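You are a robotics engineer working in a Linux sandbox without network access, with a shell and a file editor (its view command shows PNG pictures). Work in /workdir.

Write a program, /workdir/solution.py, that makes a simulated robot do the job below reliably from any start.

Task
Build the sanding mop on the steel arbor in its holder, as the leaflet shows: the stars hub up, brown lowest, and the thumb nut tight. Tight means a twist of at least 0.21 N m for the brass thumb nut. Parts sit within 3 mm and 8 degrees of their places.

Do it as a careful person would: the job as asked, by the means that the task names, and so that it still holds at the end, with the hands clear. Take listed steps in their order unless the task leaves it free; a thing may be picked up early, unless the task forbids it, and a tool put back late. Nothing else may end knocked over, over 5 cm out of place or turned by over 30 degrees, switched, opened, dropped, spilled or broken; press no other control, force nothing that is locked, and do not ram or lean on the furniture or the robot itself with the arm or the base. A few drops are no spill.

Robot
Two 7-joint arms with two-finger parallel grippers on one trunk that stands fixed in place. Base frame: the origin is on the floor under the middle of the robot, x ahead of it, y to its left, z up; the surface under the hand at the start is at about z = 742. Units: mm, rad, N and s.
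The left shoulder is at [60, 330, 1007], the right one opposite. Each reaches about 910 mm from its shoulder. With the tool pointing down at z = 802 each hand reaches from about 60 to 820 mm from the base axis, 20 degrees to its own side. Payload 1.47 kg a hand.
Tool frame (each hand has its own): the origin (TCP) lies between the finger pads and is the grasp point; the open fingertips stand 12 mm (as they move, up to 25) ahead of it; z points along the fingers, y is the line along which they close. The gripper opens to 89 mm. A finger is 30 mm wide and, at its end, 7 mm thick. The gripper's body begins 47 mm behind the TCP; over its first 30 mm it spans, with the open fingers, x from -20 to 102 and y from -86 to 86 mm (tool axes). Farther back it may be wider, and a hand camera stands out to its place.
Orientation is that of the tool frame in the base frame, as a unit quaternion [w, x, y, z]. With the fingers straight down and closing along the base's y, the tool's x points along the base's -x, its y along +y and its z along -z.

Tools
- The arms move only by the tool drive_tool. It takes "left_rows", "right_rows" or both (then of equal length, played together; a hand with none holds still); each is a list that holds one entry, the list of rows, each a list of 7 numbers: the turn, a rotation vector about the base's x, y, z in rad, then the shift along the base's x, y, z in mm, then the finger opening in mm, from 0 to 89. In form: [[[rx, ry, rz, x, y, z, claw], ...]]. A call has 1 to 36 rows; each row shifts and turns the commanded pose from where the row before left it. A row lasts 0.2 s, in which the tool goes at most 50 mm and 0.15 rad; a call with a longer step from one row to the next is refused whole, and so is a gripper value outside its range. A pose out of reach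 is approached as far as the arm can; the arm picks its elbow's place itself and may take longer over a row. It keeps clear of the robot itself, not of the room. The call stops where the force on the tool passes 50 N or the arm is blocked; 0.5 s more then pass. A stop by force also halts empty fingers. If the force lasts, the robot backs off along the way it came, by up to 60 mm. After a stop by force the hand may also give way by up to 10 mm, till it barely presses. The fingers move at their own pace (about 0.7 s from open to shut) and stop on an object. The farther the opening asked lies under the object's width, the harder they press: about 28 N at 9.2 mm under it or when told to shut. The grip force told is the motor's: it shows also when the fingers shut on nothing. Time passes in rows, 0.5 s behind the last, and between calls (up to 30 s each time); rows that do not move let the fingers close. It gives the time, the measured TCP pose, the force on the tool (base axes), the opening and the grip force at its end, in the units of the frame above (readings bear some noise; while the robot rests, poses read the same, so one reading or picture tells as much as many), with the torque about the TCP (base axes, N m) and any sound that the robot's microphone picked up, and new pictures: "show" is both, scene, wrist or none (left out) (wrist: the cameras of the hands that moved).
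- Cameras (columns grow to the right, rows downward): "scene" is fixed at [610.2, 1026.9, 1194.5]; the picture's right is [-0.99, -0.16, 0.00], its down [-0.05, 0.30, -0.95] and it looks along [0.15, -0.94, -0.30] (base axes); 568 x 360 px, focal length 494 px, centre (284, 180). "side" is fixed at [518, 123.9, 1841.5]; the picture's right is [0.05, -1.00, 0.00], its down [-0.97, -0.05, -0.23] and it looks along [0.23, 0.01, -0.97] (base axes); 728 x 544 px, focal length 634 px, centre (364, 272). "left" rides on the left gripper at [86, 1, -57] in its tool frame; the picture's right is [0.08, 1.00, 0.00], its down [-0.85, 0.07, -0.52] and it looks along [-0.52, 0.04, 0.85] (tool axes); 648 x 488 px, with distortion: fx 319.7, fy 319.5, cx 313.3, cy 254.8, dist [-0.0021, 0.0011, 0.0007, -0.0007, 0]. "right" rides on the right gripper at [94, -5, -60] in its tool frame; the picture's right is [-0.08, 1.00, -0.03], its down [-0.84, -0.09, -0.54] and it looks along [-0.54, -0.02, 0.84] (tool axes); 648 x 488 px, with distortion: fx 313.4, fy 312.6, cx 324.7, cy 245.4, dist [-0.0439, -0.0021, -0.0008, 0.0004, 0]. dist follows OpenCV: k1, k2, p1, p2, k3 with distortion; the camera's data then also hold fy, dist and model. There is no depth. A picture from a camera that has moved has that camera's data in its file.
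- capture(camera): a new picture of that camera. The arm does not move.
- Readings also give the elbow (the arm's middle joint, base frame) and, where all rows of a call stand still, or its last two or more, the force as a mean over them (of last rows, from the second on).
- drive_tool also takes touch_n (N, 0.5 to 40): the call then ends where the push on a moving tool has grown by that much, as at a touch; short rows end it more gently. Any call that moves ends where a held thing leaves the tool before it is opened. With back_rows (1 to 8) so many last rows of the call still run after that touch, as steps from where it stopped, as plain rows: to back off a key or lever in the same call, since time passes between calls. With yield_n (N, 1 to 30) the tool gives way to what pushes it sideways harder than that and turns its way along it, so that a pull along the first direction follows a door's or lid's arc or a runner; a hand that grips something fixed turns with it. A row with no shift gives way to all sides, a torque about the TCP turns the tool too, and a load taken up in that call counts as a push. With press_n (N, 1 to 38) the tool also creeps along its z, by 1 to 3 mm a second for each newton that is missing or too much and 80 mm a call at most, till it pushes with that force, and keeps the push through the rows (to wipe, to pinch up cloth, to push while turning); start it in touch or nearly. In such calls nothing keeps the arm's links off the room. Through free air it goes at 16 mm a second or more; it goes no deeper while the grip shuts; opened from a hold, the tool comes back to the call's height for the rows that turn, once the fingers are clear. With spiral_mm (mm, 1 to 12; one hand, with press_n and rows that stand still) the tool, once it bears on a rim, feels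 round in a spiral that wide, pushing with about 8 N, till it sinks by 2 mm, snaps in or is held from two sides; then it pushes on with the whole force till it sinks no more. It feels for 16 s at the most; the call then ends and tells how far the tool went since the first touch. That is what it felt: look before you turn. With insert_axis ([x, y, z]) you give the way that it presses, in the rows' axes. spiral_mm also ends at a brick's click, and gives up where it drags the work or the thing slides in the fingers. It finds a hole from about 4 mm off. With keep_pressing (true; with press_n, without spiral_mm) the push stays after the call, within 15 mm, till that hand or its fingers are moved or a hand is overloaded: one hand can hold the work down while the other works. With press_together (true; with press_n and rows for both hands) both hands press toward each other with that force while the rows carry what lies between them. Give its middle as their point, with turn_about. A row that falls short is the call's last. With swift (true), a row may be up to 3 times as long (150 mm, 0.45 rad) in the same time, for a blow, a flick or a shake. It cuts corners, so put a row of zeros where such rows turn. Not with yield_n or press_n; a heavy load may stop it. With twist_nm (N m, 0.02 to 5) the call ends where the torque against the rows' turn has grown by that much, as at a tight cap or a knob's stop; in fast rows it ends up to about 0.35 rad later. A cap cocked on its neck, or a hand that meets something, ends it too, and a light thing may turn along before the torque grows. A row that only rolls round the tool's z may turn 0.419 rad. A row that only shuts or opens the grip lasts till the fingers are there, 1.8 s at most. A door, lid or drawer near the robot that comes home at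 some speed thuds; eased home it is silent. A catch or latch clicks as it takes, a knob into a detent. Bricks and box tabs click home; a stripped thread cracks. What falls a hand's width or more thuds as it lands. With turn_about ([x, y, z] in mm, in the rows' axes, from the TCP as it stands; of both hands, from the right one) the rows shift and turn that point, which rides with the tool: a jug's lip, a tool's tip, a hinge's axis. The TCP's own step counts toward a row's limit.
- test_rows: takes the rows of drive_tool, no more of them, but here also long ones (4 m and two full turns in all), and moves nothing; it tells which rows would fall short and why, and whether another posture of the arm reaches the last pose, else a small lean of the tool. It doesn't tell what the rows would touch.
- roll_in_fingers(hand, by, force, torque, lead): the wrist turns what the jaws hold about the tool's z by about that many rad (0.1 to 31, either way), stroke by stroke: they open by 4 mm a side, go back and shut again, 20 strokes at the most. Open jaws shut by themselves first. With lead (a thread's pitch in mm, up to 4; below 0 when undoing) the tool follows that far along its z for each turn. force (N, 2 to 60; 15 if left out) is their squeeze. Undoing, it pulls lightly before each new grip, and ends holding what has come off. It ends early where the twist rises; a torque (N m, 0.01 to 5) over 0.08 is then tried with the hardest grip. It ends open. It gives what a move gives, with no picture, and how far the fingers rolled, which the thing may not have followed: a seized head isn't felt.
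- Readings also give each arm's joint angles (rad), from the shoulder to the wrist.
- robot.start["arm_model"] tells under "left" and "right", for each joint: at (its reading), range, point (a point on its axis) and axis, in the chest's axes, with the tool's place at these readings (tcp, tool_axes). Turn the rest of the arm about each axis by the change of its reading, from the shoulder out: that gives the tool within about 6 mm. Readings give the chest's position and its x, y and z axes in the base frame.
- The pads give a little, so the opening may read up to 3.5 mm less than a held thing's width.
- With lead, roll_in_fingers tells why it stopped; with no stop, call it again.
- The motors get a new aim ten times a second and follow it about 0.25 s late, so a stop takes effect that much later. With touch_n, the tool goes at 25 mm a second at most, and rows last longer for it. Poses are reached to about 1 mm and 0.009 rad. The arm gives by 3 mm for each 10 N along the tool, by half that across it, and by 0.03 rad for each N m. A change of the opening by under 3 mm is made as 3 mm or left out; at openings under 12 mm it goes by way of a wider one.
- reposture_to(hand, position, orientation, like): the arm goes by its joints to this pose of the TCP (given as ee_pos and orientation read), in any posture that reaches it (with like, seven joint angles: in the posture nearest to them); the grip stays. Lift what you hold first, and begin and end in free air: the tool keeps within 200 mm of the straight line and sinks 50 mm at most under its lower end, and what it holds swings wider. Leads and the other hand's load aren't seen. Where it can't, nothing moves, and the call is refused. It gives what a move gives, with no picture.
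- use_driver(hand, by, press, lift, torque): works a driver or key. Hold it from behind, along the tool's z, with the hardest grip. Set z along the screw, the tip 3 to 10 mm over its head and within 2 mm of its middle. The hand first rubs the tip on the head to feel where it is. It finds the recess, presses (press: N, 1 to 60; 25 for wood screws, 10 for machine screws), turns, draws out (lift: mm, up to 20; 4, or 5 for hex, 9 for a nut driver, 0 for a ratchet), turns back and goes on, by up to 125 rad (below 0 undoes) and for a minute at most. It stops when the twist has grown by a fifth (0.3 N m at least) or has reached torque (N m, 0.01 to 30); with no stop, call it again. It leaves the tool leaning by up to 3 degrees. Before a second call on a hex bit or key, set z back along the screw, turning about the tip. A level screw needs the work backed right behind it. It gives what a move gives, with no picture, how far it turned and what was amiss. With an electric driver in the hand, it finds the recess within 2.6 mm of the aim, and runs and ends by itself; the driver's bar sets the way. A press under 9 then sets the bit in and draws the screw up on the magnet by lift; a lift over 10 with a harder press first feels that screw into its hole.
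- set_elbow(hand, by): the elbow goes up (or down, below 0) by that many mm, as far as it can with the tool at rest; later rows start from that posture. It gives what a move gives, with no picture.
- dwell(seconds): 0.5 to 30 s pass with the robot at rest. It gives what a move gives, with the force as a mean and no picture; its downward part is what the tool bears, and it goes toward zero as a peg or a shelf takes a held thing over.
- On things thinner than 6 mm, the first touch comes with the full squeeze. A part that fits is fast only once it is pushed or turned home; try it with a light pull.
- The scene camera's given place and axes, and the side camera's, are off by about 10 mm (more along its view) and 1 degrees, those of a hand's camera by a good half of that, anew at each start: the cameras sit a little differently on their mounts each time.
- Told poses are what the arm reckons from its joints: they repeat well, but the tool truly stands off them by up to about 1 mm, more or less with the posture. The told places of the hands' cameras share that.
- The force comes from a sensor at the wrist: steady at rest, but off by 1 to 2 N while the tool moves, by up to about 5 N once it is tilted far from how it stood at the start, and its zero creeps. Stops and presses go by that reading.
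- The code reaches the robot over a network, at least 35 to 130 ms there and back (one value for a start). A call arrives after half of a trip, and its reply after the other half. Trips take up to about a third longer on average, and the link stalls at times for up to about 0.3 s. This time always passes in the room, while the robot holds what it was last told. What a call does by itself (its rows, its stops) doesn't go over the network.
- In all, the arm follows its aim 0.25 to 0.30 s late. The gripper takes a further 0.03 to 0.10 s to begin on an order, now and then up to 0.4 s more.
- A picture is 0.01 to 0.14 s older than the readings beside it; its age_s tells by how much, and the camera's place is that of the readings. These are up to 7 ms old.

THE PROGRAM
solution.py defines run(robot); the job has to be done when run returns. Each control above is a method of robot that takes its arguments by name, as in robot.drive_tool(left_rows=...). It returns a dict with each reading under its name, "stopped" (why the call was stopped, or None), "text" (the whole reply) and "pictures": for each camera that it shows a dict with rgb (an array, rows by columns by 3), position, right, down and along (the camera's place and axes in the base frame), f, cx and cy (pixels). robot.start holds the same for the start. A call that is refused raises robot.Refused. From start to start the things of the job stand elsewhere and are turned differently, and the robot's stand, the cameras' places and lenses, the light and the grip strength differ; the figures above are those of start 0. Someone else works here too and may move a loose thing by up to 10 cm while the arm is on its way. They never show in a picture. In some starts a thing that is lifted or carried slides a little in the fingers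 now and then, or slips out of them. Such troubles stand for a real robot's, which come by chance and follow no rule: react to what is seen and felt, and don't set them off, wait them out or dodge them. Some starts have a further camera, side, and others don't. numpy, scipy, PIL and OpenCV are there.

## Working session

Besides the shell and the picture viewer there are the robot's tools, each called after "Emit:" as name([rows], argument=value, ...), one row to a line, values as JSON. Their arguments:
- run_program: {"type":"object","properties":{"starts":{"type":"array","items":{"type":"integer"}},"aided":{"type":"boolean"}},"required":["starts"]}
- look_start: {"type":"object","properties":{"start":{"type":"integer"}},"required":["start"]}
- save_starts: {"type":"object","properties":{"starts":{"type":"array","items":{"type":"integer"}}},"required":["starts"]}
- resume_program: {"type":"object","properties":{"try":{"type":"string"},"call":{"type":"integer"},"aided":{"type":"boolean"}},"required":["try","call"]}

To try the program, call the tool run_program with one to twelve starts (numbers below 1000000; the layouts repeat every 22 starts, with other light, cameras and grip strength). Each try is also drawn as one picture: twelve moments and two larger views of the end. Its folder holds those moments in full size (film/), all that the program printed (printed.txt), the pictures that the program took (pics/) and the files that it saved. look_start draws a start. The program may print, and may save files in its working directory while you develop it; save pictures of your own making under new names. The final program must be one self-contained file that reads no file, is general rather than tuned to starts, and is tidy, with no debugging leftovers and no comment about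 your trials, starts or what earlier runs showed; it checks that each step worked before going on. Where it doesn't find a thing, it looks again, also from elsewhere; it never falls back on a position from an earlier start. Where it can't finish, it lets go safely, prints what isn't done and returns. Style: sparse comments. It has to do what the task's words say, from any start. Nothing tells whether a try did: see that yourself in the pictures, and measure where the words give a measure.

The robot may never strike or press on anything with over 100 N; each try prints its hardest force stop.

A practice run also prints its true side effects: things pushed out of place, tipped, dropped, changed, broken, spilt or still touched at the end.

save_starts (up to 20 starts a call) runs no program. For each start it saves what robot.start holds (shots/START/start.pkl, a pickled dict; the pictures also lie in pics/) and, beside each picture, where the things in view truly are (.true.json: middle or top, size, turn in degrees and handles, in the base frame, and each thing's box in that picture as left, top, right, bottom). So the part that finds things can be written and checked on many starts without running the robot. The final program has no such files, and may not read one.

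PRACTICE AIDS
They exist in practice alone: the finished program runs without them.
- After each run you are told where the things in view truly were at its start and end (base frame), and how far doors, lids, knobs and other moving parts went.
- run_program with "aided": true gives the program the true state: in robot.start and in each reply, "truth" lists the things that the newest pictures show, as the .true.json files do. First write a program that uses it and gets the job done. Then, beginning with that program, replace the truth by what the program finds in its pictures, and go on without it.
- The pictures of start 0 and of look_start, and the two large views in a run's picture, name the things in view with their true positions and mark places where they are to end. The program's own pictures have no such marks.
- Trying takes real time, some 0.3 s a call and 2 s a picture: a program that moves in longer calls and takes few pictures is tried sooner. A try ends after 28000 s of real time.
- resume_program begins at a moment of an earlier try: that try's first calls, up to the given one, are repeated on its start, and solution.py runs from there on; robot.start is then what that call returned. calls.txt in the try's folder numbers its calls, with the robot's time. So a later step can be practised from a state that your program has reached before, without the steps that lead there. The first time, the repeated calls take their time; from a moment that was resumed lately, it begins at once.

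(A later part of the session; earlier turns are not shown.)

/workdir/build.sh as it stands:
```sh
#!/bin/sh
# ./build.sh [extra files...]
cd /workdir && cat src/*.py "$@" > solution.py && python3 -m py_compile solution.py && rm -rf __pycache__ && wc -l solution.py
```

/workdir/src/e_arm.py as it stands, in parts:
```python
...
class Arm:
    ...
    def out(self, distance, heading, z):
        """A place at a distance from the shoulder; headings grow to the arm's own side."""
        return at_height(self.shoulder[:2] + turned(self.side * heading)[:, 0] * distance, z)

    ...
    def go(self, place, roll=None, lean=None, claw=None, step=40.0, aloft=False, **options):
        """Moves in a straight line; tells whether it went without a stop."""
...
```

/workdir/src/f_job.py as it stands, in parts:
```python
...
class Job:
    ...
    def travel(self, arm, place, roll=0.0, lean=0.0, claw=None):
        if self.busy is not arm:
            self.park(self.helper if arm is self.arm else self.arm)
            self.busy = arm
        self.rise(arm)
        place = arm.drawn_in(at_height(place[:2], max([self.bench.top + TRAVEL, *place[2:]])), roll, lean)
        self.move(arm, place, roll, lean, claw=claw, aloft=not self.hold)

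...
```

Emit:
run_program(starts=[1,3,4,5,6,11,12,13,16,17], aided=true)

```text
start 1: the program ran to its end; ended at 233 s after 142 calls; force stops 0; side effects: none; picture: runs/012_start1/film.png
truly, at the start (base frame, mm): metal flange middle [533.0, 106.0, 751.0], turned -158.0 degrees; brown sanding star middle [814.0, 578.0, 753.0], turned 49.0 degrees; wooden spacer middle [674.0, 444.0, 751.0], turned -54.0 degrees; red sanding star middle [510.0, 263.0, 753.0], turned -32.0 degrees; wooden spacer middle [674.0, -12.0, 751.0], turned -126.0 degrees; orange sanding star middle [758.0, 353.0, 753.0], turned -159.0 degrees; wooden spacer middle [692.0, 47.0, 751.0], turned 0.0 degrees; yellow sanding star middle [612.0, 563.0, 753.0], turned 123.0 degrees; metal flange middle [711.0, 119.0, 751.0], turned 26.0 degrees; brass thumb nut middle [544.0, 351.0, 752.0], turned 10.0 degrees; steel arbor middle [677.0, 251.0, 827.0], turned -100.0 degrees
truly, at the end (base frame, mm): metal flange middle [678.0, 250.0, 794.0], turned -140.0 degrees; brown sanding star middle [612.0, 192.0, 775.0], turned 71.0 degrees; wooden spacer middle [674.0, 444.0, 751.0], turned -54.0 degrees; red sanding star middle [510.0, 263.0, 753.0], turned -32.0 degrees; wooden spacer middle [674.0, -12.0, 751.0], turned -126.0 degrees; orange sanding star middle [758.0, 353.0, 753.0], turned -159.0 degrees; wooden spacer middle [692.0, 47.0, 751.0], turned 0.0 degrees; yellow sanding star middle [612.0, 563.0, 753.0], turned 123.0 degrees; metal flange middle [651.0, 132.0, 751.0], turned -163.0 degrees; brass thumb nut middle [544.0, 351.0, 752.0], turned 10.0 degrees; steel arbor middle [677.0, 251.0, 827.0], turned -100.0 degrees
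Not finished: the left arm was held up on its way. Not done: put on the brown star, put on the spacer, put on the red star, put on the spacer, put on the orange star, put on the spacer, put on the yellow star, put on the flange, put on the nut, tighten the nut.
The hands aren't clear: the left arm was held up on its way.

start 3: the program ran to its end; ended at 189 s after 112 calls; force stops 0; side effects: none; picture: runs/012_start3/film.png
truly, at the start (base frame, mm): metal flange middle [564.0, 27.0, 748.0], turned 162.0 degrees; brown sanding star middle [500.0, 525.0, 750.0], turned -25.0 degrees; wooden spacer middle [419.0, 319.0, 748.0], turned -101.0 degrees; red sanding star middle [661.0, 623.0, 750.0], turned 138.0 degrees; wooden spacer middle [616.0, 469.0, 748.0], turned 77.0 degrees; orange sanding star middle [447.0, 87.0, 750.0], turned -82.0 degrees; wooden spacer middle [649.0, 387.0, 748.0], turned -75.0 degrees; yellow sanding star middle [627.0, 138.0, 750.0], turned 28.0 degrees; metal flange middle [425.0, 431.0, 748.0], turned 137.0 degrees; brass thumb nut middle [472.0, 213.0, 749.0], turned -29.0 degrees; steel arbor middle [578.0, 280.0, 824.0], turned -91.0 degrees
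truly, at the end (base frame, mm): metal flange middle [578.0, 280.0, 791.0], turned -165.0 degrees; brown sanding star middle [554.0, 373.0, 756.0], turned -14.0 degrees; wooden spacer middle [419.0, 319.0, 748.0], turned -101.0 degrees; red sanding star middle [661.0, 623.0, 750.0], turned 138.0 degrees; wooden spacer middle [616.0, 469.0, 748.0], turned 77.0 degrees; orange sanding star middle [447.0, 87.0, 750.0], turned -82.0 degrees; wooden spacer middle [649.0, 387.0, 748.0], turned -75.0 degrees; yellow sanding star middle [627.0, 138.0, 750.0], turned 28.0 degrees; metal flange middle [524.0, 400.0, 748.0], turned 156.0 degrees; brass thumb nut middle [472.0, 213.0, 749.0], turned -29.0 degrees; steel arbor middle [578.0, 280.0, 824.0], turned -91.0 degrees
Not finished: the fingers met something over the brown star. Not done: put on the brown star, put on the spacer, put on the red star, put on the spacer, put on the orange star, put on the spacer, put on the yellow star, put on the flange, put on the nut, tighten the nut.

start 4: the program ran to its end; ended at 558 s after 380 calls; force stops 0; side effects: none; picture: runs/012_start4/film.png
truly, at the start (base frame, mm): metal flange middle [497.0, 172.0, 737.0], turned -105.0 degrees; brown sanding star middle [482.0, 317.0, 738.0], turned 147.0 degrees; wooden spacer middle [699.0, 75.0, 736.0], turned -74.0 degrees; red sanding star middle [374.0, 25.0, 738.0], turned 10.0 degrees; wooden spacer middle [526.0, -50.0, 736.0], turned 0.0 degrees; orange sanding star middle [671.0, 289.0, 738.0], turned 17.0 degrees; wooden spacer middle [647.0, 146.0, 736.0], turned -93.0 degrees; yellow sanding star middle [572.0, -196.0, 738.0], turned 48.0 degrees; metal flange middle [560.0, 179.0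, 737.0], turned -98.0 degrees; brass thumb nut middle [660.0, -44.0, 738.0], turned 28.0 degrees; steel arbor middle [584.0, 79.0, 813.0], turned -88.0 degrees
truly, at the end (base frame, mm): metal flange middle [497.0, 172.0, 737.0], turned -105.0 degrees; brown sanding star middle [584.0, 79.0, 791.0], turned 59.0 degrees; red sanding star middle [584.0, 79.0, 813.0], turned 149.0 degrees; wooden spacer middle [584.0, 79.0, 846.0], turned 86.0 degrees; orange sanding star middle [584.0, 79.0, 835.0], turned -80.0 degrees; yellow sanding star middle [528.0, 10.0, 760.0], turned 68.0 degrees; brass thumb nut middle [660.0, -44.0, 738.0], turned 28.0 degrees
Not finished: the yellow star wasn't found lying flat on the bench. Not done: put on the yellow star, put on the flange, put on the nut, tighten the nut.

start 5: the program ran to its end; ended at 124 s after 78 calls; force stops 0; side effects: none; picture: runs/012_start5/film.png
truly, at the start (base frame, mm): metal flange middle [672.0, 433.0, 742.0], turned 29.0 degrees; brown sanding star middle [691.0, 28.0, 743.0], turned 0.0 degrees; wooden spacer middle [316.0, 158.0, 741.0], turned -145.0 degrees; red sanding star middle [569.0, -48.0, 743.0], turned 59.0 degrees; wooden spacer middle [473.0, 181.0, 741.0], turned -149.0 degrees; orange sanding star middle [701.0, 534.0, 743.0], turned 138.0 degrees; wooden spacer middle [585.0, 163.0, 741.0], turned 106.0 degrees; yellow sanding star middle [446.0, 387.0, 743.0], turned 141.0 degrees; metal flange middle [457.0, 261.0, 742.0], turned -51.0 degrees; brass thumb nut middle [720.0, 312.0, 743.0], turned 151.0 degrees; steel arbor middle [575.0, 260.0, 818.0], turned -88.0 degrees
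truly, at the end (base frame, mm): metal flange middle [638.0, 380.0, 742.0], turned 29.0 degrees; brown sanding star middle [615.0, 175.0, 743.0], turned 63.0 degrees; wooden spacer middle [316.0, 158.0, 741.0], turned -145.0 degrees; red sanding star middle [569.0, -48.0, 743.0], turned 59.0 degrees; wooden spacer middle [473.0, 181.0, 741.0], turned -149.0 degrees; orange sanding star middle [701.0, 534.0, 743.0], turned 138.0 degrees; wooden spacer middle [584.0, 162.0, 741.0], turned 105.0 degrees; yellow sanding star middle [446.0, 387.0, 743.0], turned 141.0 degrees; metal flange middle [576.0, 260.0, 785.0], turned -37.0 degrees; brass thumb nut middle [720.0, 312.0, 743.0], turned 151.0 degrees; steel arbor middle [575.0, 260.0, 818.0], turned -88.0 degrees
Not finished: the hands can't get at the brown star. Not done: put on the brown star, put on the spacer, put on the red star, put on the spacer, put on the orange star, put on the spacer, put on the yellow star, put on the flange, put on the nut, tighten the nut.

start 6: the program ran to its end; ended at 150 s after 92 calls; force stops 0; side effects: none; picture: runs/012_start6/film.png
truly, at the start (base frame, mm): metal flange middle [688.0, 438.0, 736.0], turned -42.0 degrees; brown sanding star middle [640.0, 568.0, 738.0], turned 151.0 degrees; wooden spacer middle [439.0, 461.0, 736.0], turned 45.0 degrees; red sanding star middle [702.0, 240.0, 738.0], turned -109.0 degrees; wooden spacer middle [523.0, 517.0, 736.0], turned 93.0 degrees; orange sanding star middle [543.0, 691.0, 738.0], turned 35.0 degrees; wooden spacer middle [372.0, 463.0, 736.0], turned 82.0 degrees; yellow sanding star middle [348.0, 206.0, 738.0], turned 116.0 degrees; metal flange middle [507.0, 262.0, 736.0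], turned 15.0 degrees; brass thumb nut middle [564.0, 322.0, 737.0], turned 62.0 degrees; steel arbor middle [578.0, 412.0, 812.0], turned -80.0 degrees
truly, at the end (base frame, mm): metal flange middle [694.0, 414.0, 736.0], turned 135.0 degrees; brown sanding star middle [605.0, 491.0, 750.0], turned 166.0 degrees; wooden spacer middle [439.0, 461.0, 736.0], turned 45.0 degrees; red sanding star middle [702.0, 240.0, 738.0], turned -109.0 degrees; wooden spacer middle [523.0, 517.0, 736.0], turned 93.0 degrees; orange sanding star middle [543.0, 691.0, 738.0], turned 35.0 degrees; wooden spacer middle [372.0, 463.0, 736.0], turned 82.0 degrees; yellow sanding star middle [348.0, 206.0, 738.0], turned 116.0 degrees; metal flange middle [578.0, 412.0, 779.0], turned 27.0 degrees; brass thumb nut middle [458.0, 322.0, 737.0], turned 144.0 degrees; steel arbor middle [578.0, 412.0, 812.0], turned -81.0 degrees
Not finished: the left arm was held up on its way. Not done: put on the brown star, put on the spacer, put on the red star, put on the spacer, put on the orange star, put on the spacer, put on the yellow star, put on the flange, put on the nut, tighten the nut.

start 11: the program ran to its end; ended at 96 s after 56 calls; force stops 0; side effects: none; picture: runs/012_start11/film.png
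truly, at the start (base frame, mm): metal flange middle [709.0, 151.0, 744.0], turned -39.0 degrees; brown sanding star middle [659.0, -231.0, 745.0], turned -22.0 degrees; wooden spacer middle [678.0, -28.0, 743.0], turned 107.0 degrees; red sanding star middle [691.0, 260.0, 745.0], turned 79.0 degrees; wooden spacer middle [559.0, 191.0, 743.0], turned 111.0 degrees; orange sanding star middle [400.0, 258.0, 745.0], turned -33.0 degrees; wooden spacer middle [477.0, 92.0, 743.0], turned -42.0 degrees; yellow sanding star middle [550.0, -93.0, 745.0], turned -100.0 degrees; metal flange middle [656.0, 164.0, 744.0], turned -56.0 degrees; brass thumb nut middle [670.0, -94.0, 745.0], turned 2.0 degrees; steel arbor middle [582.0, 46.0, 820.0], turned -90.0 degrees
truly, at the end (base frame, mm): metal flange middle [582.0, 46.0, 796.0], turned -19.0 degrees; brown sanding star middle [659.0, -231.0, 745.0], turned -22.0 degrees; wooden spacer middle [678.0, -28.0, 743.0], turned 107.0 degrees; red sanding star middle [691.0, 260.0, 745.0], turned 79.0 degrees; wooden spacer middle [559.0, 191.0, 743.0], turned 111.0 degrees; orange sanding star middle [400.0, 258.0, 745.0], turned -33.0 degrees; wooden spacer middle [477.0, 92.0, 743.0], turned -42.0 degrees; yellow sanding star middle [550.0, -93.0, 745.0], turned -100.0 degrees; metal flange middle [594.0, 72.0, 785.0], turned -68.0 degrees; brass thumb nut middle [670.0, -94.0, 745.0], turned 2.0 degrees
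Not finished: the flange didn't go down to its place on the arbor. Not done: put on the flange, put on the brown star, put on the spacer, put on the red star, put on the spacer, put on the orange star, put on the spacer, put on the yellow star, put on the flange, put on the nut, tighten the nut.

start 12: the program ran to its end; ended at 189 s after 129 calls; force stops 0; side effects: none; picture: runs/012_start12/film.png
truly, at the start (base frame, mm): metal flange middle [458.0, 355.0, 739.0], turned 109.0 degrees; brown sanding star middle [660.0, 562.0, 740.0], turned -92.0 degrees; wooden spacer middle [590.0, 353.0, 738.0], turned -137.0 degrees; red sanding star middle [698.0, 82.0, 740.0], turned -99.0 degrees; wooden spacer middle [711.0, 258.0, 738.0], turned 157.0 degrees; orange sanding star middle [768.0, 665.0, 740.0], turned -25.0 degrees; wooden spacer middle [523.0, 480.0, 738.0], turned -111.0 degrees; yellow sanding star middle [397.0, 263.0, 740.0], turned -99.0 degrees; metal flange middle [707.0, 450.0, 739.0], turned 103.0 degrees; brass thumb nut middle [592.0, 216.0, 740.0], turned 107.0 degrees; steel arbor middle [658.0, 365.0, 815.0], turned -91.0 degrees
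truly, at the end (base frame, mm): brown sanding star middle [659.0, 365.0, 793.0], turned -86.0 degrees; wooden spacer middle [659.0, 364.0, 804.0], turned 78.0 degrees; red sanding star middle [676.0, 246.0, 749.0], turned -92.0 degrees; wooden spacer middle [708.0, 267.0, 738.0], turned -3.0 degrees; orange sanding star middle [768.0, 665.0, 740.0], turned -25.0 degrees; wooden spacer middle [523.0, 480.0, 738.0], turned -111.0 degrees; yellow sanding star middle [397.0, 263.0, 740.0], turned -99.0 degrees; brass thumb nut middle [592.0, 216.0, 740.0], turned 107.0 degrees; steel arbor middle [659.0, 365.0, 815.0], turned -91.0 degrees
Not finished: the hands can't get at the red star. Not done: put on the red star, put on the spacer, put on the orange star, put on the spacer, put on the yellow star, put on the flange, put on the nut, tighten the nut.

start 13: the program ran to its end; ended at 344 s after 245 calls; force stops 0; side effects: none; picture: runs/012_start13/film.png
truly, at the start (base frame, mm): metal flange middle [516.0, 365.0, 751.0], turned -146.0 degrees; brown sanding star middle [688.0, 524.0, 753.0], turned -35.0 degrees; wooden spacer middle [386.0, 275.0, 751.0], turned 8.0 degrees; red sanding star middle [556.0, 516.0, 753.0], turned 105.0 degrees; wooden spacer middle [665.0, 340.0, 751.0], turned -89.0 degrees; orange sanding star middle [594.0, 102.0, 753.0], turned 52.0 degrees; wooden spacer middle [723.0, 395.0, 751.0], turned 15.0 degrees; yellow sanding star middle [441.0, 104.0, 753.0], turned 51.0 degrees; metal flange middle [462.0, 218.0, 751.0], turned -17.0 degrees; brass thumb nut middle [664.0, 198.0, 752.0], turned 126.0 degrees; steel arbor middle [572.0, 299.0, 827.0], turned -90.0 degrees
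truly, at the end (base frame, mm): 
Not finished: the left arm was held up on its way. Not done: put on the spacer, put on the yellow star, put on the flange, put on the nut, tighten the nut.

start 16: the program ran to its end; ended at 116 s after 78 calls; force stops 0; side effects: none; picture: runs/012_start16/film.png
truly, at the start (base frame, mm): metal flange middle [573.0, 462.0, 743.0], turned -67.0 degrees; brown sanding star middle [507.0, 59.0, 745.0], turned -147.0 degrees; wooden spacer middle [679.0, 335.0, 743.0], turned -173.0 degrees; red sanding star middle [716.0, 199.0, 745.0], turned 44.0 degrees; wooden spacer middle [701.0, 432.0, 743.0], turned -133.0 degrees; orange sanding star middle [645.0, 598.0, 745.0], turned 76.0 degrees; wooden spacer middle [424.0, 380.0, 743.0], turned -61.0 degrees; yellow sanding star middle [472.0, 507.0, 745.0], turned -95.0 degrees; metal flange middle [488.0, 243.0, 743.0], turned -160.0 degrees; brass thumb nut middle [421.0, 254.0, 744.0], turned -141.0 degrees; steel arbor middle [578.0, 327.0, 819.0], turned -83.0 degrees
truly, at the end (base frame, mm): brown sanding star middle [579.0, 327.0, 804.0], turned -136.0 degrees; wooden spacer middle [679.0, 335.0, 743.0], turned -173.0 degrees; red sanding star middle [716.0, 199.0, 745.0], turned 44.0 degrees; wooden spacer middle [701.0, 432.0, 743.0], turned -133.0 degrees; orange sanding star middle [645.0, 598.0, 745.0], turned 76.0 degrees; wooden spacer middle [424.0, 380.0, 743.0], turned -61.0 degrees; yellow sanding star middle [472.0, 507.0, 745.0], turned -95.0 degrees; metal flange middle [553.0, 308.0, 783.0], turned -161.0 degrees; brass thumb nut middle [421.0, 254.0, 744.0], turned -141.0 degrees; steel arbor middle [580.0, 327.0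, 820.0], turned -83.0 degrees
Not finished: the left arm was held up on its way. Not done: put on the brown star, put on the spacer, put on the red star, put on the spacer, put on the orange star, put on the spacer, put on the yellow star, put on the flange, put on the nut, tighten the nut.
The hands aren't clear: the left arm was held up on its way.

start 17: the program ran to its end; ended at 121 s after 78 calls; force stops 0; side effects: none; picture: runs/012_start17/film.png
truly, at the start (base frame, mm): metal flange middle [490.0, 175.0, 751.0], turned -24.0 degrees; brown sanding star middle [603.0, 178.0, 753.0], turned -100.0 degrees; wooden spacer middle [683.0, 445.0, 751.0], turned 112.0 degrees; red sanding star middle [617.0, 547.0, 753.0], turned 59.0 degrees; wooden spacer middle [704.0, 59.0, 751.0], turned 78.0 degrees; orange sanding star middle [399.0, 370.0, 753.0], turned -152.0 degrees; wooden spacer middle [478.0, 604.0, 751.0], turned 97.0 degrees; yellow sanding star middle [717.0, 226.0, 753.0], turned 104.0 degrees; metal flange middle [671.0, 353.0, 751.0], turned -68.0 degrees; brass thumb nut middle [473.0, 474.0, 752.0], turned -33.0 degrees; steel arbor middle [581.0, 391.0, 827.0], turned -80.0 degrees
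truly, at the end (base frame, mm): metal flange middle [581.0, 391.0, 794.0], turned -1.0 degrees; brown sanding star middle [590.0, 323.0, 776.0], turned -97.0 degrees; wooden spacer middle [683.0, 445.0, 751.0], turned 112.0 degrees; red sanding star middle [617.0, 547.0, 753.0], turned 59.0 degrees; wooden spacer middle [704.0, 59.0, 751.0], turned 78.0 degrees; orange sanding star middle [399.0, 370.0, 753.0], turned -152.0 degrees; wooden spacer middle [478.0, 604.0, 751.0], turned 97.0 degrees; yellow sanding star middle [717.0, 226.0, 753.0], turned 104.0 degrees; metal flange middle [649.0, 381.0, 751.0], turned -62.0 degrees; brass thumb nut middle [473.0, 474.0, 752.0], turned -33.0 degrees; steel arbor middle [581.0, 391.0, 827.0], turned -80.0 degrees
Not finished: the left arm was held up on its way. Not done: put on the brown star, put on the spacer, put on the red star, put on the spacer, put on the orange star, put on the spacer, put on the yellow star, put on the flange, put on the nut, tighten the nut.
```

```bash
cd /workdir; for d in runs/012_start*; do echo "== $d"; grep -e DROP -e '!!' $d/log.txt | grep -v 'Again dropped' | sed 's/\.0//g; s/^ *//' | cut -c1-150 | uniq -c; done
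```

```text
== runs/012_start1
      1 DROP 0 flange row 3/4 [([-145, -147, 6], 0), ([-27, -121, 6], 180)]
      1 DROP 1 brown star row 2/5 [([-66, -61, 30], 31)]
      4 !! pick Again the brown star wasn't where it had been seen
      1 !! look_down Again the left arm was held up on its way
      1 !! pick Again the brown star wasn't where it had been seen
      1 !! look_down Again the left arm was held up on its way
      1 !! pick Again the brown star wasn't where it had been seen
      1 !! look_down Stuck the left arm was held up on its way
== runs/012_start11
      1 DROP 0 flange row 3/4 [([128, 104, 7], 0), ([13, 23, 48], 5)]
      1 !! fit Stuck the flange didn't go down to its place on the arbor
== runs/012_start12
      1 DROP 0 flange row 3/3 [([-201, -9, 5], 0), ([11, -94, 5], 0)]
      1 DROP 1 brown star row 5/5 [([0, 1, 59], 0)]
      1 DROP 2 spacer row 1/3 []
      1 DROP 3 red star row 4/8 [([17, -118, 15], 12)]
      1 !! take Stuck the hands can't get at the red star
== runs/012_start13
      1 DROP 0 flange row 0/3 []
      1 DROP 1 brown star row 3/7 []
      1 DROP 2 spacer row 1/3 []
      1 DROP 3 red star row 2/6 []
      1 DROP 4 spacer row 3/5 []
      1 DROP 5 orange star row 4/5 []
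      2 !! look_down Again the left arm was held up on its way
      1 !! look_down Stuck the left arm was held up on its way
== runs/012_start16
      1 DROP 0 flange row 3/4 [([-5, 135, 5], 0), ([-25, -19, 45], 0)]
      1 DROP 1 brown star row 6/7 [([1, 0, 67], 6)]
      2 !! look_down Again the left arm was held up on its way
      1 !! look_down Stuck the left arm was held up on its way
== runs/012_start17
      1 DROP 0 flange row 1/3 [([-91, -216, 5], 0), ([68, -10, 5], 0)]
      1 DROP 1 brown star row 4/6 [([9, -68, 30], 33)]
      2 !! look_down Again the left arm was held up on its way
      1 !! look_down Stuck the left arm was held up on its way
== runs/012_start3
      1 DROP 0 flange row 3/6 [([-14, -252, 5], 0), ([-54, 121, 5], 180)]
      1 DROP 1 brown star row 4/7 [([-28, 94, 14], 9)]
      2 !! pick Again the fingers met something over the brown star
      2 !! pick Again the brown star wasn't where it had been seen
      1 !! pick Again the fingers met something over the brown star
      1 !! pick Again the brown star wasn't where it had been seen
      1 !! pick Again the fingers met something over the brown star
== runs/012_start4
      1 DROP 0 flange row 3/3 [([-87, 93, 4], 0), ([0, 0, 47], 0)]
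      1 DROP 1 brown star row 5/7 [([-16, 88, 6], 0)]
      1 DROP 2 spacer row 0/3 [([115, -4, 4], 0), ([-58, -129, 4], 0), ([54, 58, 4], 0)]
      1 DROP 3 red star row 3/6 [([-86, -22, 6], 0)]
      1 DROP 4 spacer row 0/4 [([0, 0, 70], 0), ([-125, -185, 4], 0), ([-150, 44, 4], 0)]
      1 DROP 5 orange star row 3/6 [([32, 89, 6], 0)]
      1 DROP 6 spacer row 3/6 [([0, 0, 70], 0), ([-52, -79, 4], 0), ([0, 0, 92], 0)]
      1 DROP 7 yellow star row 4/5 [([-56, -69, 28], 31)]
      4 !! pick Again the yellow star wasn't where it had been seen
      1 !! take Stuck the yellow star wasn't found lying flat on the bench
== runs/012_start5
      1 DROP 0 flange row 1/3 [([97, 173, 6], 0), ([-82, 1, 6], 0)]
      1 !! pick Again the fingers didn't get a true hold of the flange
      1 DROP 1 brown star row 6/7 [([40, -85, 6], 180)]
      1 !! take Stuck the hands can't get at the brown star
== runs/012_start6
      1 DROP 0 flange row 0/3 [([116, 2, 6], 180), ([-71, -150, 6], 0)]
      1 DROP 1 brown star row 4/5 [([27, 79, 20], 151)]
      2 !! look_down Again the left arm was held up on its way
      1 !! look_down Stuck the left arm was held up on its way
```

```bash
cd /workdir && f() { grep -v -e capture -e true_cam -e '  T ' -e '= note' runs/012_start$1/log.txt | cut -c1-230 | grep -B$3 -A$4 -e "$2" ; }; f 17 'held up' 4 1; echo; f 16 'Stuck the left' 4 8;  echo; f 13 'held up' 3 0 | head -5
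```

```text
  > look_down left 330 -0.45 (wall 88)
   #71 l 107.0 d [0 0 0] c 0 {'hand': 'left', 'by': 250} -> [405.0, 10.3, 1130.2] F [0.3, 0.3, -0.3] w 88.8 0.0 j7 -0.1 el -32 
   #72 l 109.2 d [-47.1 176.5  -0.2] c 89  -> [390.9, 103.2, 1130.9] F [-0.1, 0.5, 0.0] w 88.8 0.0 j7 -0.1 el -34 stops so far: 1 | stopped in row 5 (left hand): the arm was blocked (upper arm on something outside); the commanded 
   #73 l 110.6 d [  5.6 -39.2  -0.3] c 89  -> [396.8, 64.0, 1130.8] F [0.3, 0.1, 0.2] w 88.8 0.0 j7 -0.1 el -35 stops so far: 1
   !! look_down Again the left arm was held up on its way
  > look_down left 330 -0.45 (wall 90)
   #74 l 112.6 d [-39.5 122.4  -0.7] c 89  -> [392.8, 107.3, 1130.3] F [-0.2, 0.2, 0.1] w 88.8 0.1 j7 -0.1 el -32 stops so far: 2 | stopped in row 4 (left hand): the arm was blocked (upper arm on something outside); the commanded 
   #75 l 114.0 d [  3.5 -38.9   0.3] c 89  -> [396.4, 67.8, 1130.2] F [0.3, 0.4, 0.0] w 88.8 0.0 j7 -0.1 el -35 stops so far: 2
   !! look_down Again the left arm was held up on its way
  > look_down left 330 -0.45 (wall 92)
   #76 l 116.0 d [-39.2 118.3  -0.5] c 89  -> [393.7, 108.4, 1131.8] F [0.0, 0.0, 0.2] w 88.8 0.1 j7 -0.1 el -33 stops so far: 3 | stopped in row 3 (left hand): the arm was blocked (upper arm on something outside); the commanded p
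   #77 l 117.4 d [  2.5 -38.9  -1.3] c 89  -> [396.1, 69.5, 1130.6] F [-0.1, 0.1, 0.0] w 88.8 0.1 j7 -0.1 el -35 stops so far: 3
   !! look_down Stuck the left arm was held up on its way
> finish (wall 93)

   !! look_down Again the left arm was held up on its way
  > look_down left 330 -0.45 (wall 87)
   #75 l 110.9 d [-33.9 127.9   0.5] c 89  -> [377.3, 113.7, 1128.8] F [0.3, 0.0, 0.4] w 88.7 0.1 j7 -0.0 el -15 stops so far: 3 | stopped in row 4 (left hand): the arm was blocked (upper arm on something outside); the commanded p
   #76 l 112.4 d [  9.5 -38.1   0.5] c 89  -> [386.9, 75.5, 1129.2] F [0.5, 0.1, 0.6] w 88.7 0.1 j7 -0.1 el -19 stops so far: 3
   !! look_down Stuck the left arm was held up on its way
> finish (wall 89)
 #77 l 114.7 d [-36.2 328.7 -29.2] c 89  -> [373.9, 192.1, 1116.7] F [0.4, 0.0, 0.5] w 88.7 0.1 j7 0.1 el 20 hardest press of base, trunk or arm so far: 31 N | stops so far: 4 | stopped in row 5 (left hand): the arm was blocked (u
 #78 l 116.1 d [  4.4 -39.2   4.2] c 89  -> [378.2, 152.6, 1121.3] F [0.2, 0.3, 0.8] w 88.7 0.0 j7 0.0 el 9 hardest press of base, trunk or arm so far: 31 N | stops so far: 4
END (wall 90)

  > look_down left 330 -0.45 (wall 317)
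   #239 l 335.3 d [-46.6 177.1   0.1] c 89  -> [368.6, 146.6, 1129.7] F [-0.2, -0.6, -0.8] w 88.9 0.0 j7 -0.1 el -19 stops so far: 1 | stopped in row 5 (left hand): the arm was blocked; the commanded pose is now the measured one
   #240 l 336.7 d [  9.9 -38.5   0.1] c 89  -> [378.3, 107.5, 1130.0] F [-0.5, -0.6, -0.6] w 88.9 0.0 j7 -0.1 el -25 stops so far: 1
   !! look_down Again the left arm was held up on its way
  > look_down left 330 -0.45 (wall 319)
```

```bash
cd /workdir && cat dev/mont.py | head -30; grep -h 'blocked' runs/012_start*/log.txt | sed 's/ F \[[^]]*\]//' | cut -c1-250 | awk 'NR%3==1'; ls runs/012_start17/film; python3 dev/mont.py 2>&1 | tail -1
```

```text
import sys,cv2,numpy as np
def mont(ims,out,cols=3,scale=1.0):
    ims=[cv2.resize(i,None,fx=scale,fy=scale,interpolation=cv2.INTER_CUBIC if scale>1 else cv2.INTER_AREA) for i in ims]
    H=max(i.shape[0] for i in ims);W=max(i.shape[1] for i in ims)
    ims=[cv2.copyMakeBorder(i,0,H-i.shape[0],0,W-i.shape[1],0) for i in ims]
    while len(ims)%cols: ims.append(np.zeros_like(ims[0]))
    cv2.imwrite(out,np.vstack([np.hstack(ims[k:k+cols]) for k in range(0,len(ims),cols)]))
if __name__=='__main__':
    out,cols,scale=sys.argv[1],int(sys.argv[2]),float(sys.argv[3])
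    ims=[]
    for f in sys.argv[4:]:
        im=cv2.imread(f)
        if 'left' in f or 'right' in f: im=im[::-1,::-1].copy()
        cv2.putText(im,f.split('/')[-1][:-4],(3,15),0,0.5,(255,0,255),1)
        ims.append(im)
    mont(ims,out,cols,scale)
   #117 l 188.5 d [-105.1 -459.4   -0.2] c 89  -> [467.2, 288.6, 1129.1] w 88.8 0.0 j7 0.0 el 12 hardest press of base, trunk or arm so far: 52 N | stops so far: 1 | stopped in row 7 (left hand): the arm was blocked (forearm on something outside); th
 #141 l 231.4 d [-41.7 355.1 -29.3] c 89  -> [378.1, 163.6, 1117.3] w 88.8 0.1 j7 -0.2 el -49 hardest press of base, trunk or arm so far: 52 N | stops so far: 4 | stopped in row 5 (left hand): the arm was blocked; the commanded pose is now the measur
   #243 l 340.2 d [-20.   74.3   0. ] c 89  -> [368.4, 150.6, 1130.1] w 88.9 0.1 j7 -0.1 el -19 stops so far: 3 | stopped in row 2 (left hand): the arm was blocked; the commanded pose is now the measured one
   #75 l 110.9 d [-33.9 127.9   0.5] c 89  -> [377.3, 113.7, 1128.8] w 88.7 0.1 j7 -0.0 el -15 stops so far: 3 | stopped in row 4 (left hand): the arm was blocked (upper arm on something outside); the commanded pose is now the measured one
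   #74 l 112.6 d [-39.5 122.4  -0.7] c 89  -> [392.8, 107.3, 1130.3] w 88.8 0.1 j7 -0.1 el -32 stops so far: 2 | stopped in row 4 (left hand): the arm was blocked (upper arm on something outside); the commanded pose is now the measured one
   #316 l 451.9 d [0 0 0] c 0 {'hand': 'left', 'by': 250} -> [376.1, 426.8, 1130.5] w 88.7 0.0 j7 0.2 el 61 stops so far: 2 | stopped (left hand): the arm was blocked; the commanded pose is now the measured one
   #373 l 544.3 d [0 0 0] c 0 {'hand': 'left', 'by': 250} -> [374.9, 426.1, 1130.7] w 88.7 0.1 j7 0.2 el 62 stops so far: 5 | stopped (left hand): the arm was blocked; the commanded pose is now the measured one
   #90 l 145.4 d [-23.8  66.1  -1.1] c 89  -> [365.4, 165.6, 1128.4] w 88.6 0.1 j7 -0.2 el -61 stops so far: 3 | stopped in row 2 (left hand): the arm was blocked (upper arm on something outside); the commanded pose is now the measured one
00_0s.png
01_14s.png
02_28s.png
03_41s.png
04_51s.png
05_60s.png
06_67s.png
07_79s.png
08_91s.png
09_99s.png
10_113s.png
11_121s.png
IndexError: list index out of range
```

View /workdir/runs/012_start16/film.png

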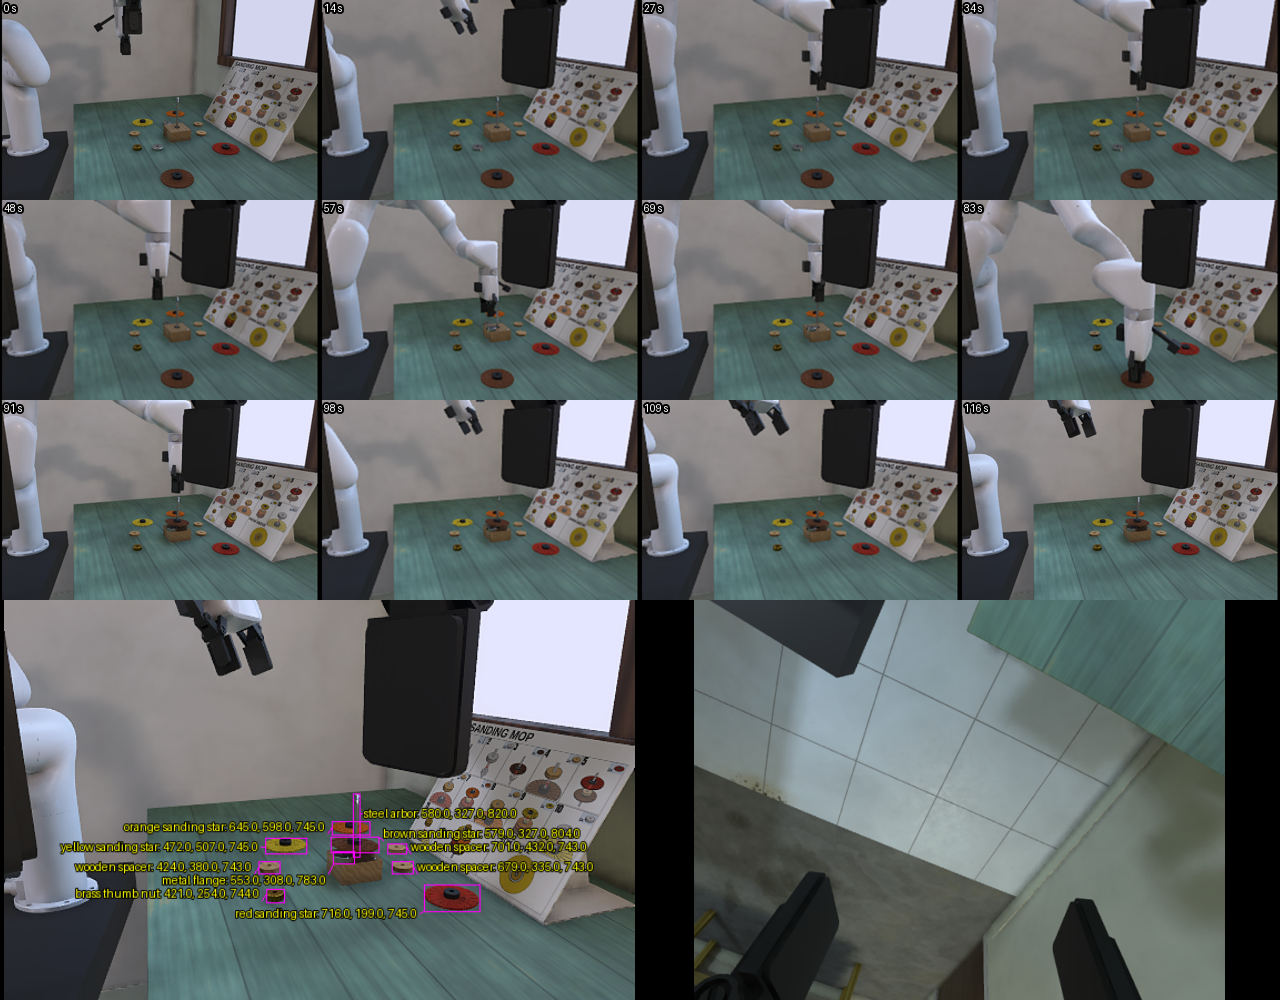

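```bash
cd /workdir && grep -v -e capture -e true_cam -e '  T ' -e '= note' runs/012_start1/log.txt | sed 's/ F \[[^]]*\]//; s/the commanded pose.*//; s/hardest press of base, trunk or arm so far/press/' | cut -c1-220 | grep -B12 -A6 '#117 '; echo; grep -v -e capture -e true_cam -e '  T ' -e '= note' runs/012_start4/log.txt | sed 's/ F \[[^]]*\]//; s/the commanded pose.*//; s/hardest press of base, trunk or arm so far/press/' | cut -c1-220 | grep -B8 -A6 '#316 '; python3 dev/mont.py /tmp/m.png 4 0.6 shots/{1,6,13,16,17,4,0,3}/pics/000_scene.png
```

```text
  > look_down left 470 -0.75 (wall 136)
   #109 l 174.9 d [-104.9 -459.5   -0.2] c 89  -> [404.8, 9.2, 1130.4] w 88.8 0.1 j7 -0.1 el -22 
  > pick <brown star [620.14 203.64] n1> G(left r-2.16 l0.00 room12.2) (wall 138)
   #111 l 178.6 d [ 215.9  194.2 -182.3] c 41  -> [620.5, 203.1, 948.6] w 40.9 0.0 j7 -2.2 el -19 
   !! pick Again the brown star wasn't where it had been seen
> fit 1 (wall 141)
 > take brown star (wall 141)
  > look_down left 470 -0.20 (wall 141)
   #113 l 182.8 d [-99.7  33.2 181.9] c 89  -> [521.3, 236.5, 1130.6] w 88.8 0.1 j7 0.1 el 14 
  > look_down left 470 0.30 (wall 144)
   #115 l 185.1 d [-11.9 232.3  -0.2] c 89  -> [509.0, 469.2, 1130.6] w 88.8 0.1 j7 0.1 el 40 
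  > look_down left 470 -0.75 (wall 146)
   #117 l 188.5 d [-105.1 -459.4   -0.2] c 89  -> [467.2, 288.6, 1129.1] w 88.8 0.0 j7 0.0 el 12 press: 52 N | stops so far: 1 | stopped in row 7 (left hand): the arm was blocked (forearm on something outside); 
   #118 l 189.9 d [ 9.  38.8  0.2] c 89  -> [476.4, 327.3, 1129.2] w 88.8 0.0 j7 0.1 el 20 press: 52 N | stops so far: 1
   !! look_down Again the left arm was held up on its way
  > look_down left 470 -0.75 (wall 148)
   #119 l 192.4 d [ -72.4 -317.7    0.7] c 89  -> [403.9, 8.6, 1130.2] w 88.8 0.0 j7 -0.1 el -25 press: 52 N | stops so far: 1
  > pick <brown star [623.3  204.92] n1> G(left r-2.16 l0.00 room9.4) (wall 150)
   #121 l 196.2 d [ 219.4  195.7 -182.3] c 41  -> [623.9, 205.4, 948.8] w 40.9 0.0 j7 -2.2 el -19 press: 52 N | stops so far: 1

   #308 l 440.6 d [-11.7 232.8   0.4] c 89  -> [508.4, 468.0, 1129.7] w 88.7 0.1 j7 0.2 el 46 stops so far: 1
  > look_down left 470 -0.75 (wall 373)
   #310 l 444.9 d [-104.9 -458.9    0.1] c 89  -> [404.4, 10.5, 1130.0] w 88.7 0.1 j7 -0.0 el -11 stops so far: 1
  > look_down left 330 -0.45 (wall 376)
   #312 l 447.9 d [-46.9 176.5   0. ] c 89  -> [357.5, 186.2, 1129.3] w 88.7 0.1 j7 0.0 el 12 stops so far: 1
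  > look_down left 330 0.30 (wall 378)
   #314 l 450.4 d [ 18.  241.2   0.3] c 89  -> [375.4, 428.4, 1129.8] w 88.7 0.0 j7 0.2 el 79 stops so far: 1
  > look_down left 600 0.10 (wall 380)
   #316 l 451.9 d [0 0 0] c 0 {'hand': 'left', 'by': 250} -> [376.1, 426.8, 1130.5] w 88.7 0.0 j7 0.2 el 61 stops so far: 2 | stopped (left hand): the arm was blocked; 
   #317 l 454.9 d [281.7 -38.    0.1] c 89  -> [656.8, 389.8, 1130.8] w 88.7 0.0 j7 -0.0 el 0 stops so far: 2
  > look_down left 600 -0.50 (wall 383)
   #319 l 458.7 d [ -70.4 -347.5   -0.3] c 89  -> [587.1, 42.6, 1131.0] w 88.7 0.0 j7 -0.0 el 1 stops so far: 2
  > look_down left 380 -1.10 (wall 385)
   #321 l 462.4 d [-354.4  -51.1   -0.4] c 89  -> [232.5, -9.8, 1130.8] w 88.7 0.1 j7 -0.2 el -56 stops so far: 2
  > pick <yellow star [539.68  12.27] n1> G(left r-1.20 l-0.15 room2.5) (wall 388)
```

View /tmp/m.png

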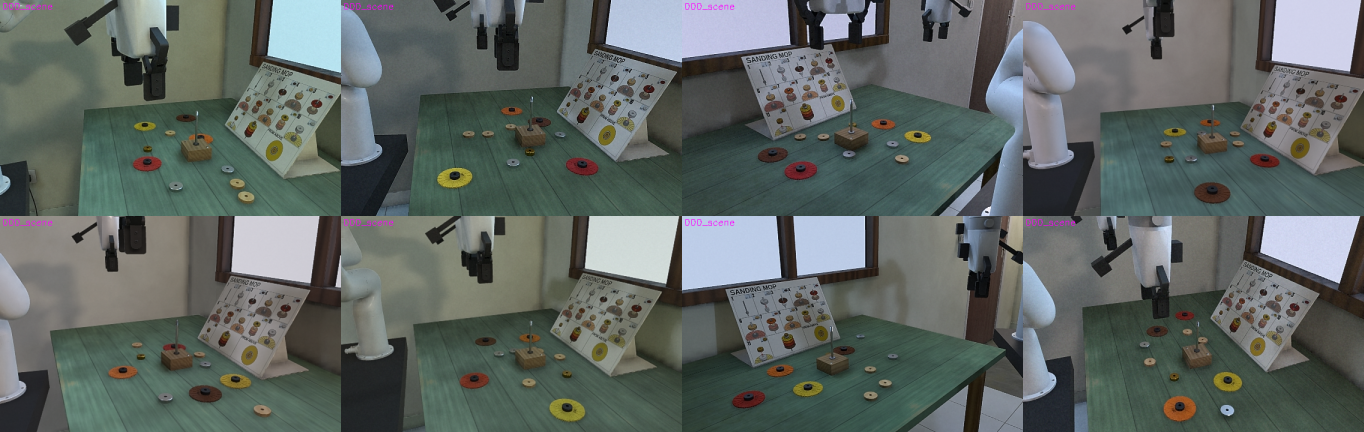

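```bash
cd /workdir && cat > dev/x_back.py <<'E'

def _build(self):
    a, h = self.arm, self.helper
    self.travel(a, a.out(470, -0.2, 1130), 0, 0.55)
    print("elbow", a.elbow)
    for roll, lean in ((-1.0, -1.1), (-0.3, -1.1), (-1.0, -1.6)):
        print(h.go(h.out(330, 0.0, 1150), roll, lean), h.pos, h.elbow)
        self.robot.capture(camera="right")
    self.busy = None
Job.build = _build
E
./build.sh dev/x_back.py
```

```text
1025 solution.py
```

Emit:
run_program(starts=[1,17], aided=true)

```text
start 1: the program ran to its end; ended at 21 s after 11 calls; force stops 0; side effects: none; picture: runs/013_start1/film.png
truly, at the start (base frame, mm): metal flange middle [533.0, 106.0, 751.0], turned -158.0 degrees; brown sanding star middle [814.0, 578.0, 753.0], turned 49.0 degrees; wooden spacer middle [674.0, 444.0, 751.0], turned -54.0 degrees; red sanding star middle [510.0, 263.0, 753.0], turned -32.0 degrees; wooden spacer middle [674.0, -12.0, 751.0], turned -126.0 degrees; orange sanding star middle [758.0, 353.0, 753.0], turned -159.0 degrees; wooden spacer middle [692.0, 47.0, 751.0], turned 0.0 degrees; yellow sanding star middle [612.0, 563.0, 753.0], turned 123.0 degrees; metal flange middle [711.0, 119.0, 751.0], turned 26.0 degrees; brass thumb nut middle [544.0, 351.0, 752.0], turned 10.0 degrees; steel arbor middle [677.0, 251.0, 827.0], turned -100.0 degrees
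truly, at the end (base frame, mm): metal flange middle [533.0, 106.0, 751.0], turned -158.0 degrees; brown sanding star middle [814.0, 578.0, 753.0], turned 49.0 degrees; wooden spacer middle [674.0, 444.0, 751.0], turned -54.0 degrees; red sanding star middle [510.0, 263.0, 753.0], turned -32.0 degrees; wooden spacer middle [674.0, -12.0, 751.0], turned -126.0 degrees; orange sanding star middle [758.0, 353.0, 753.0], turned -159.0 degrees; wooden spacer middle [692.0, 47.0, 751.0], turned 0.0 degrees; yellow sanding star middle [612.0, 563.0, 753.0], turned 123.0 degrees; metal flange middle [711.0, 119.0, 751.0], turned 26.0 degrees; brass thumb nut middle [544.0, 351.0, 752.0], turned 10.0 degrees; steel arbor middle [677.0, 251.0, 827.0], turned -100.0 degrees
elbow [ -15.   336.9 1294.8]
True [ 388.6 -329.8 1150.9] [ 138.1 -363.  1291.9]
True [ 389.3 -330.1 1150.1] [ 221.1 -355.9 1256.1]
True [ 390.1 -329.3 1150.2] [ 189.2 -384.9 1269. ]
The mop is built and its nut is tight.

start 17: the program ran to its end; ended at 19 s after 10 calls; force stops 0; side effects: none; picture: runs/013_start17/film.png
truly, at the start (base frame, mm): metal flange middle [490.0, 175.0, 751.0], turned -24.0 degrees; brown sanding star middle [603.0, 178.0, 753.0], turned -100.0 degrees; wooden spacer middle [683.0, 445.0, 751.0], turned 112.0 degrees; red sanding star middle [617.0, 547.0, 753.0], turned 59.0 degrees; wooden spacer middle [704.0, 59.0, 751.0], turned 78.0 degrees; orange sanding star middle [399.0, 370.0, 753.0], turned -152.0 degrees; wooden spacer middle [478.0, 604.0, 751.0], turned 97.0 degrees; yellow sanding star middle [717.0, 226.0, 753.0], turned 104.0 degrees; metal flange middle [671.0, 353.0, 751.0], turned -68.0 degrees; brass thumb nut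 middle [473.0, 474.0, 752.0], turned -33.0 degrees; steel arbor middle [581.0, 391.0, 827.0], turned -80.0 degrees
truly, at the end (base frame, mm): metal flange middle [490.0, 175.0, 751.0], turned -24.0 degrees; brown sanding star middle [603.0, 178.0, 753.0], turned -100.0 degrees; wooden spacer middle [683.0, 445.0, 751.0], turned 112.0 degrees; red sanding star middle [617.0, 547.0, 753.0], turned 59.0 degrees; wooden spacer middle [704.0, 59.0, 751.0], turned 78.0 degrees; orange sanding star middle [399.0, 370.0, 753.0], turned -152.0 degrees; wooden spacer middle [478.0, 604.0, 751.0], turned 97.0 degrees; yellow sanding star middle [717.0, 226.0, 753.0], turned 104.0 degrees; metal flange middle [671.0, 353.0, 751.0], turned -68.0 degrees; brass thumb nut middle [473.0, 474.0, 752.0], turned -33.0 degrees; steel arbor middle [581.0, 391.0, 827.0], turned -80.0 degrees
elbow [ -16.9  334.  1295. ]
True [ 390.4 -330.2 1150.9] [ 138.8 -365.1 1292. ]
True [ 390.2 -331.2 1150.6] [ 222.  -360.1 1254.8]
True [ 390.4 -330.1 1150.7] [ 187.2 -387.8 1270.1]
The mop is built and its nut is tight.
```

```bash
cd /workdir && ls runs/013_start1/pics; python3 dev/mont.py /tmp/m.png 3 0.7 $(ls runs/013_start1/pics/*right.png | tail -3) $(ls runs/013_start17/pics/*right.png | tail -3)
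```

```text
000_left.json
000_left.png
000_right.json
000_right.png
000_scene.json
000_scene.png
000_side.json
000_side.png
010_right.json
010_right.png
012_right.json
012_right.png
014_right.json
014_right.png
```

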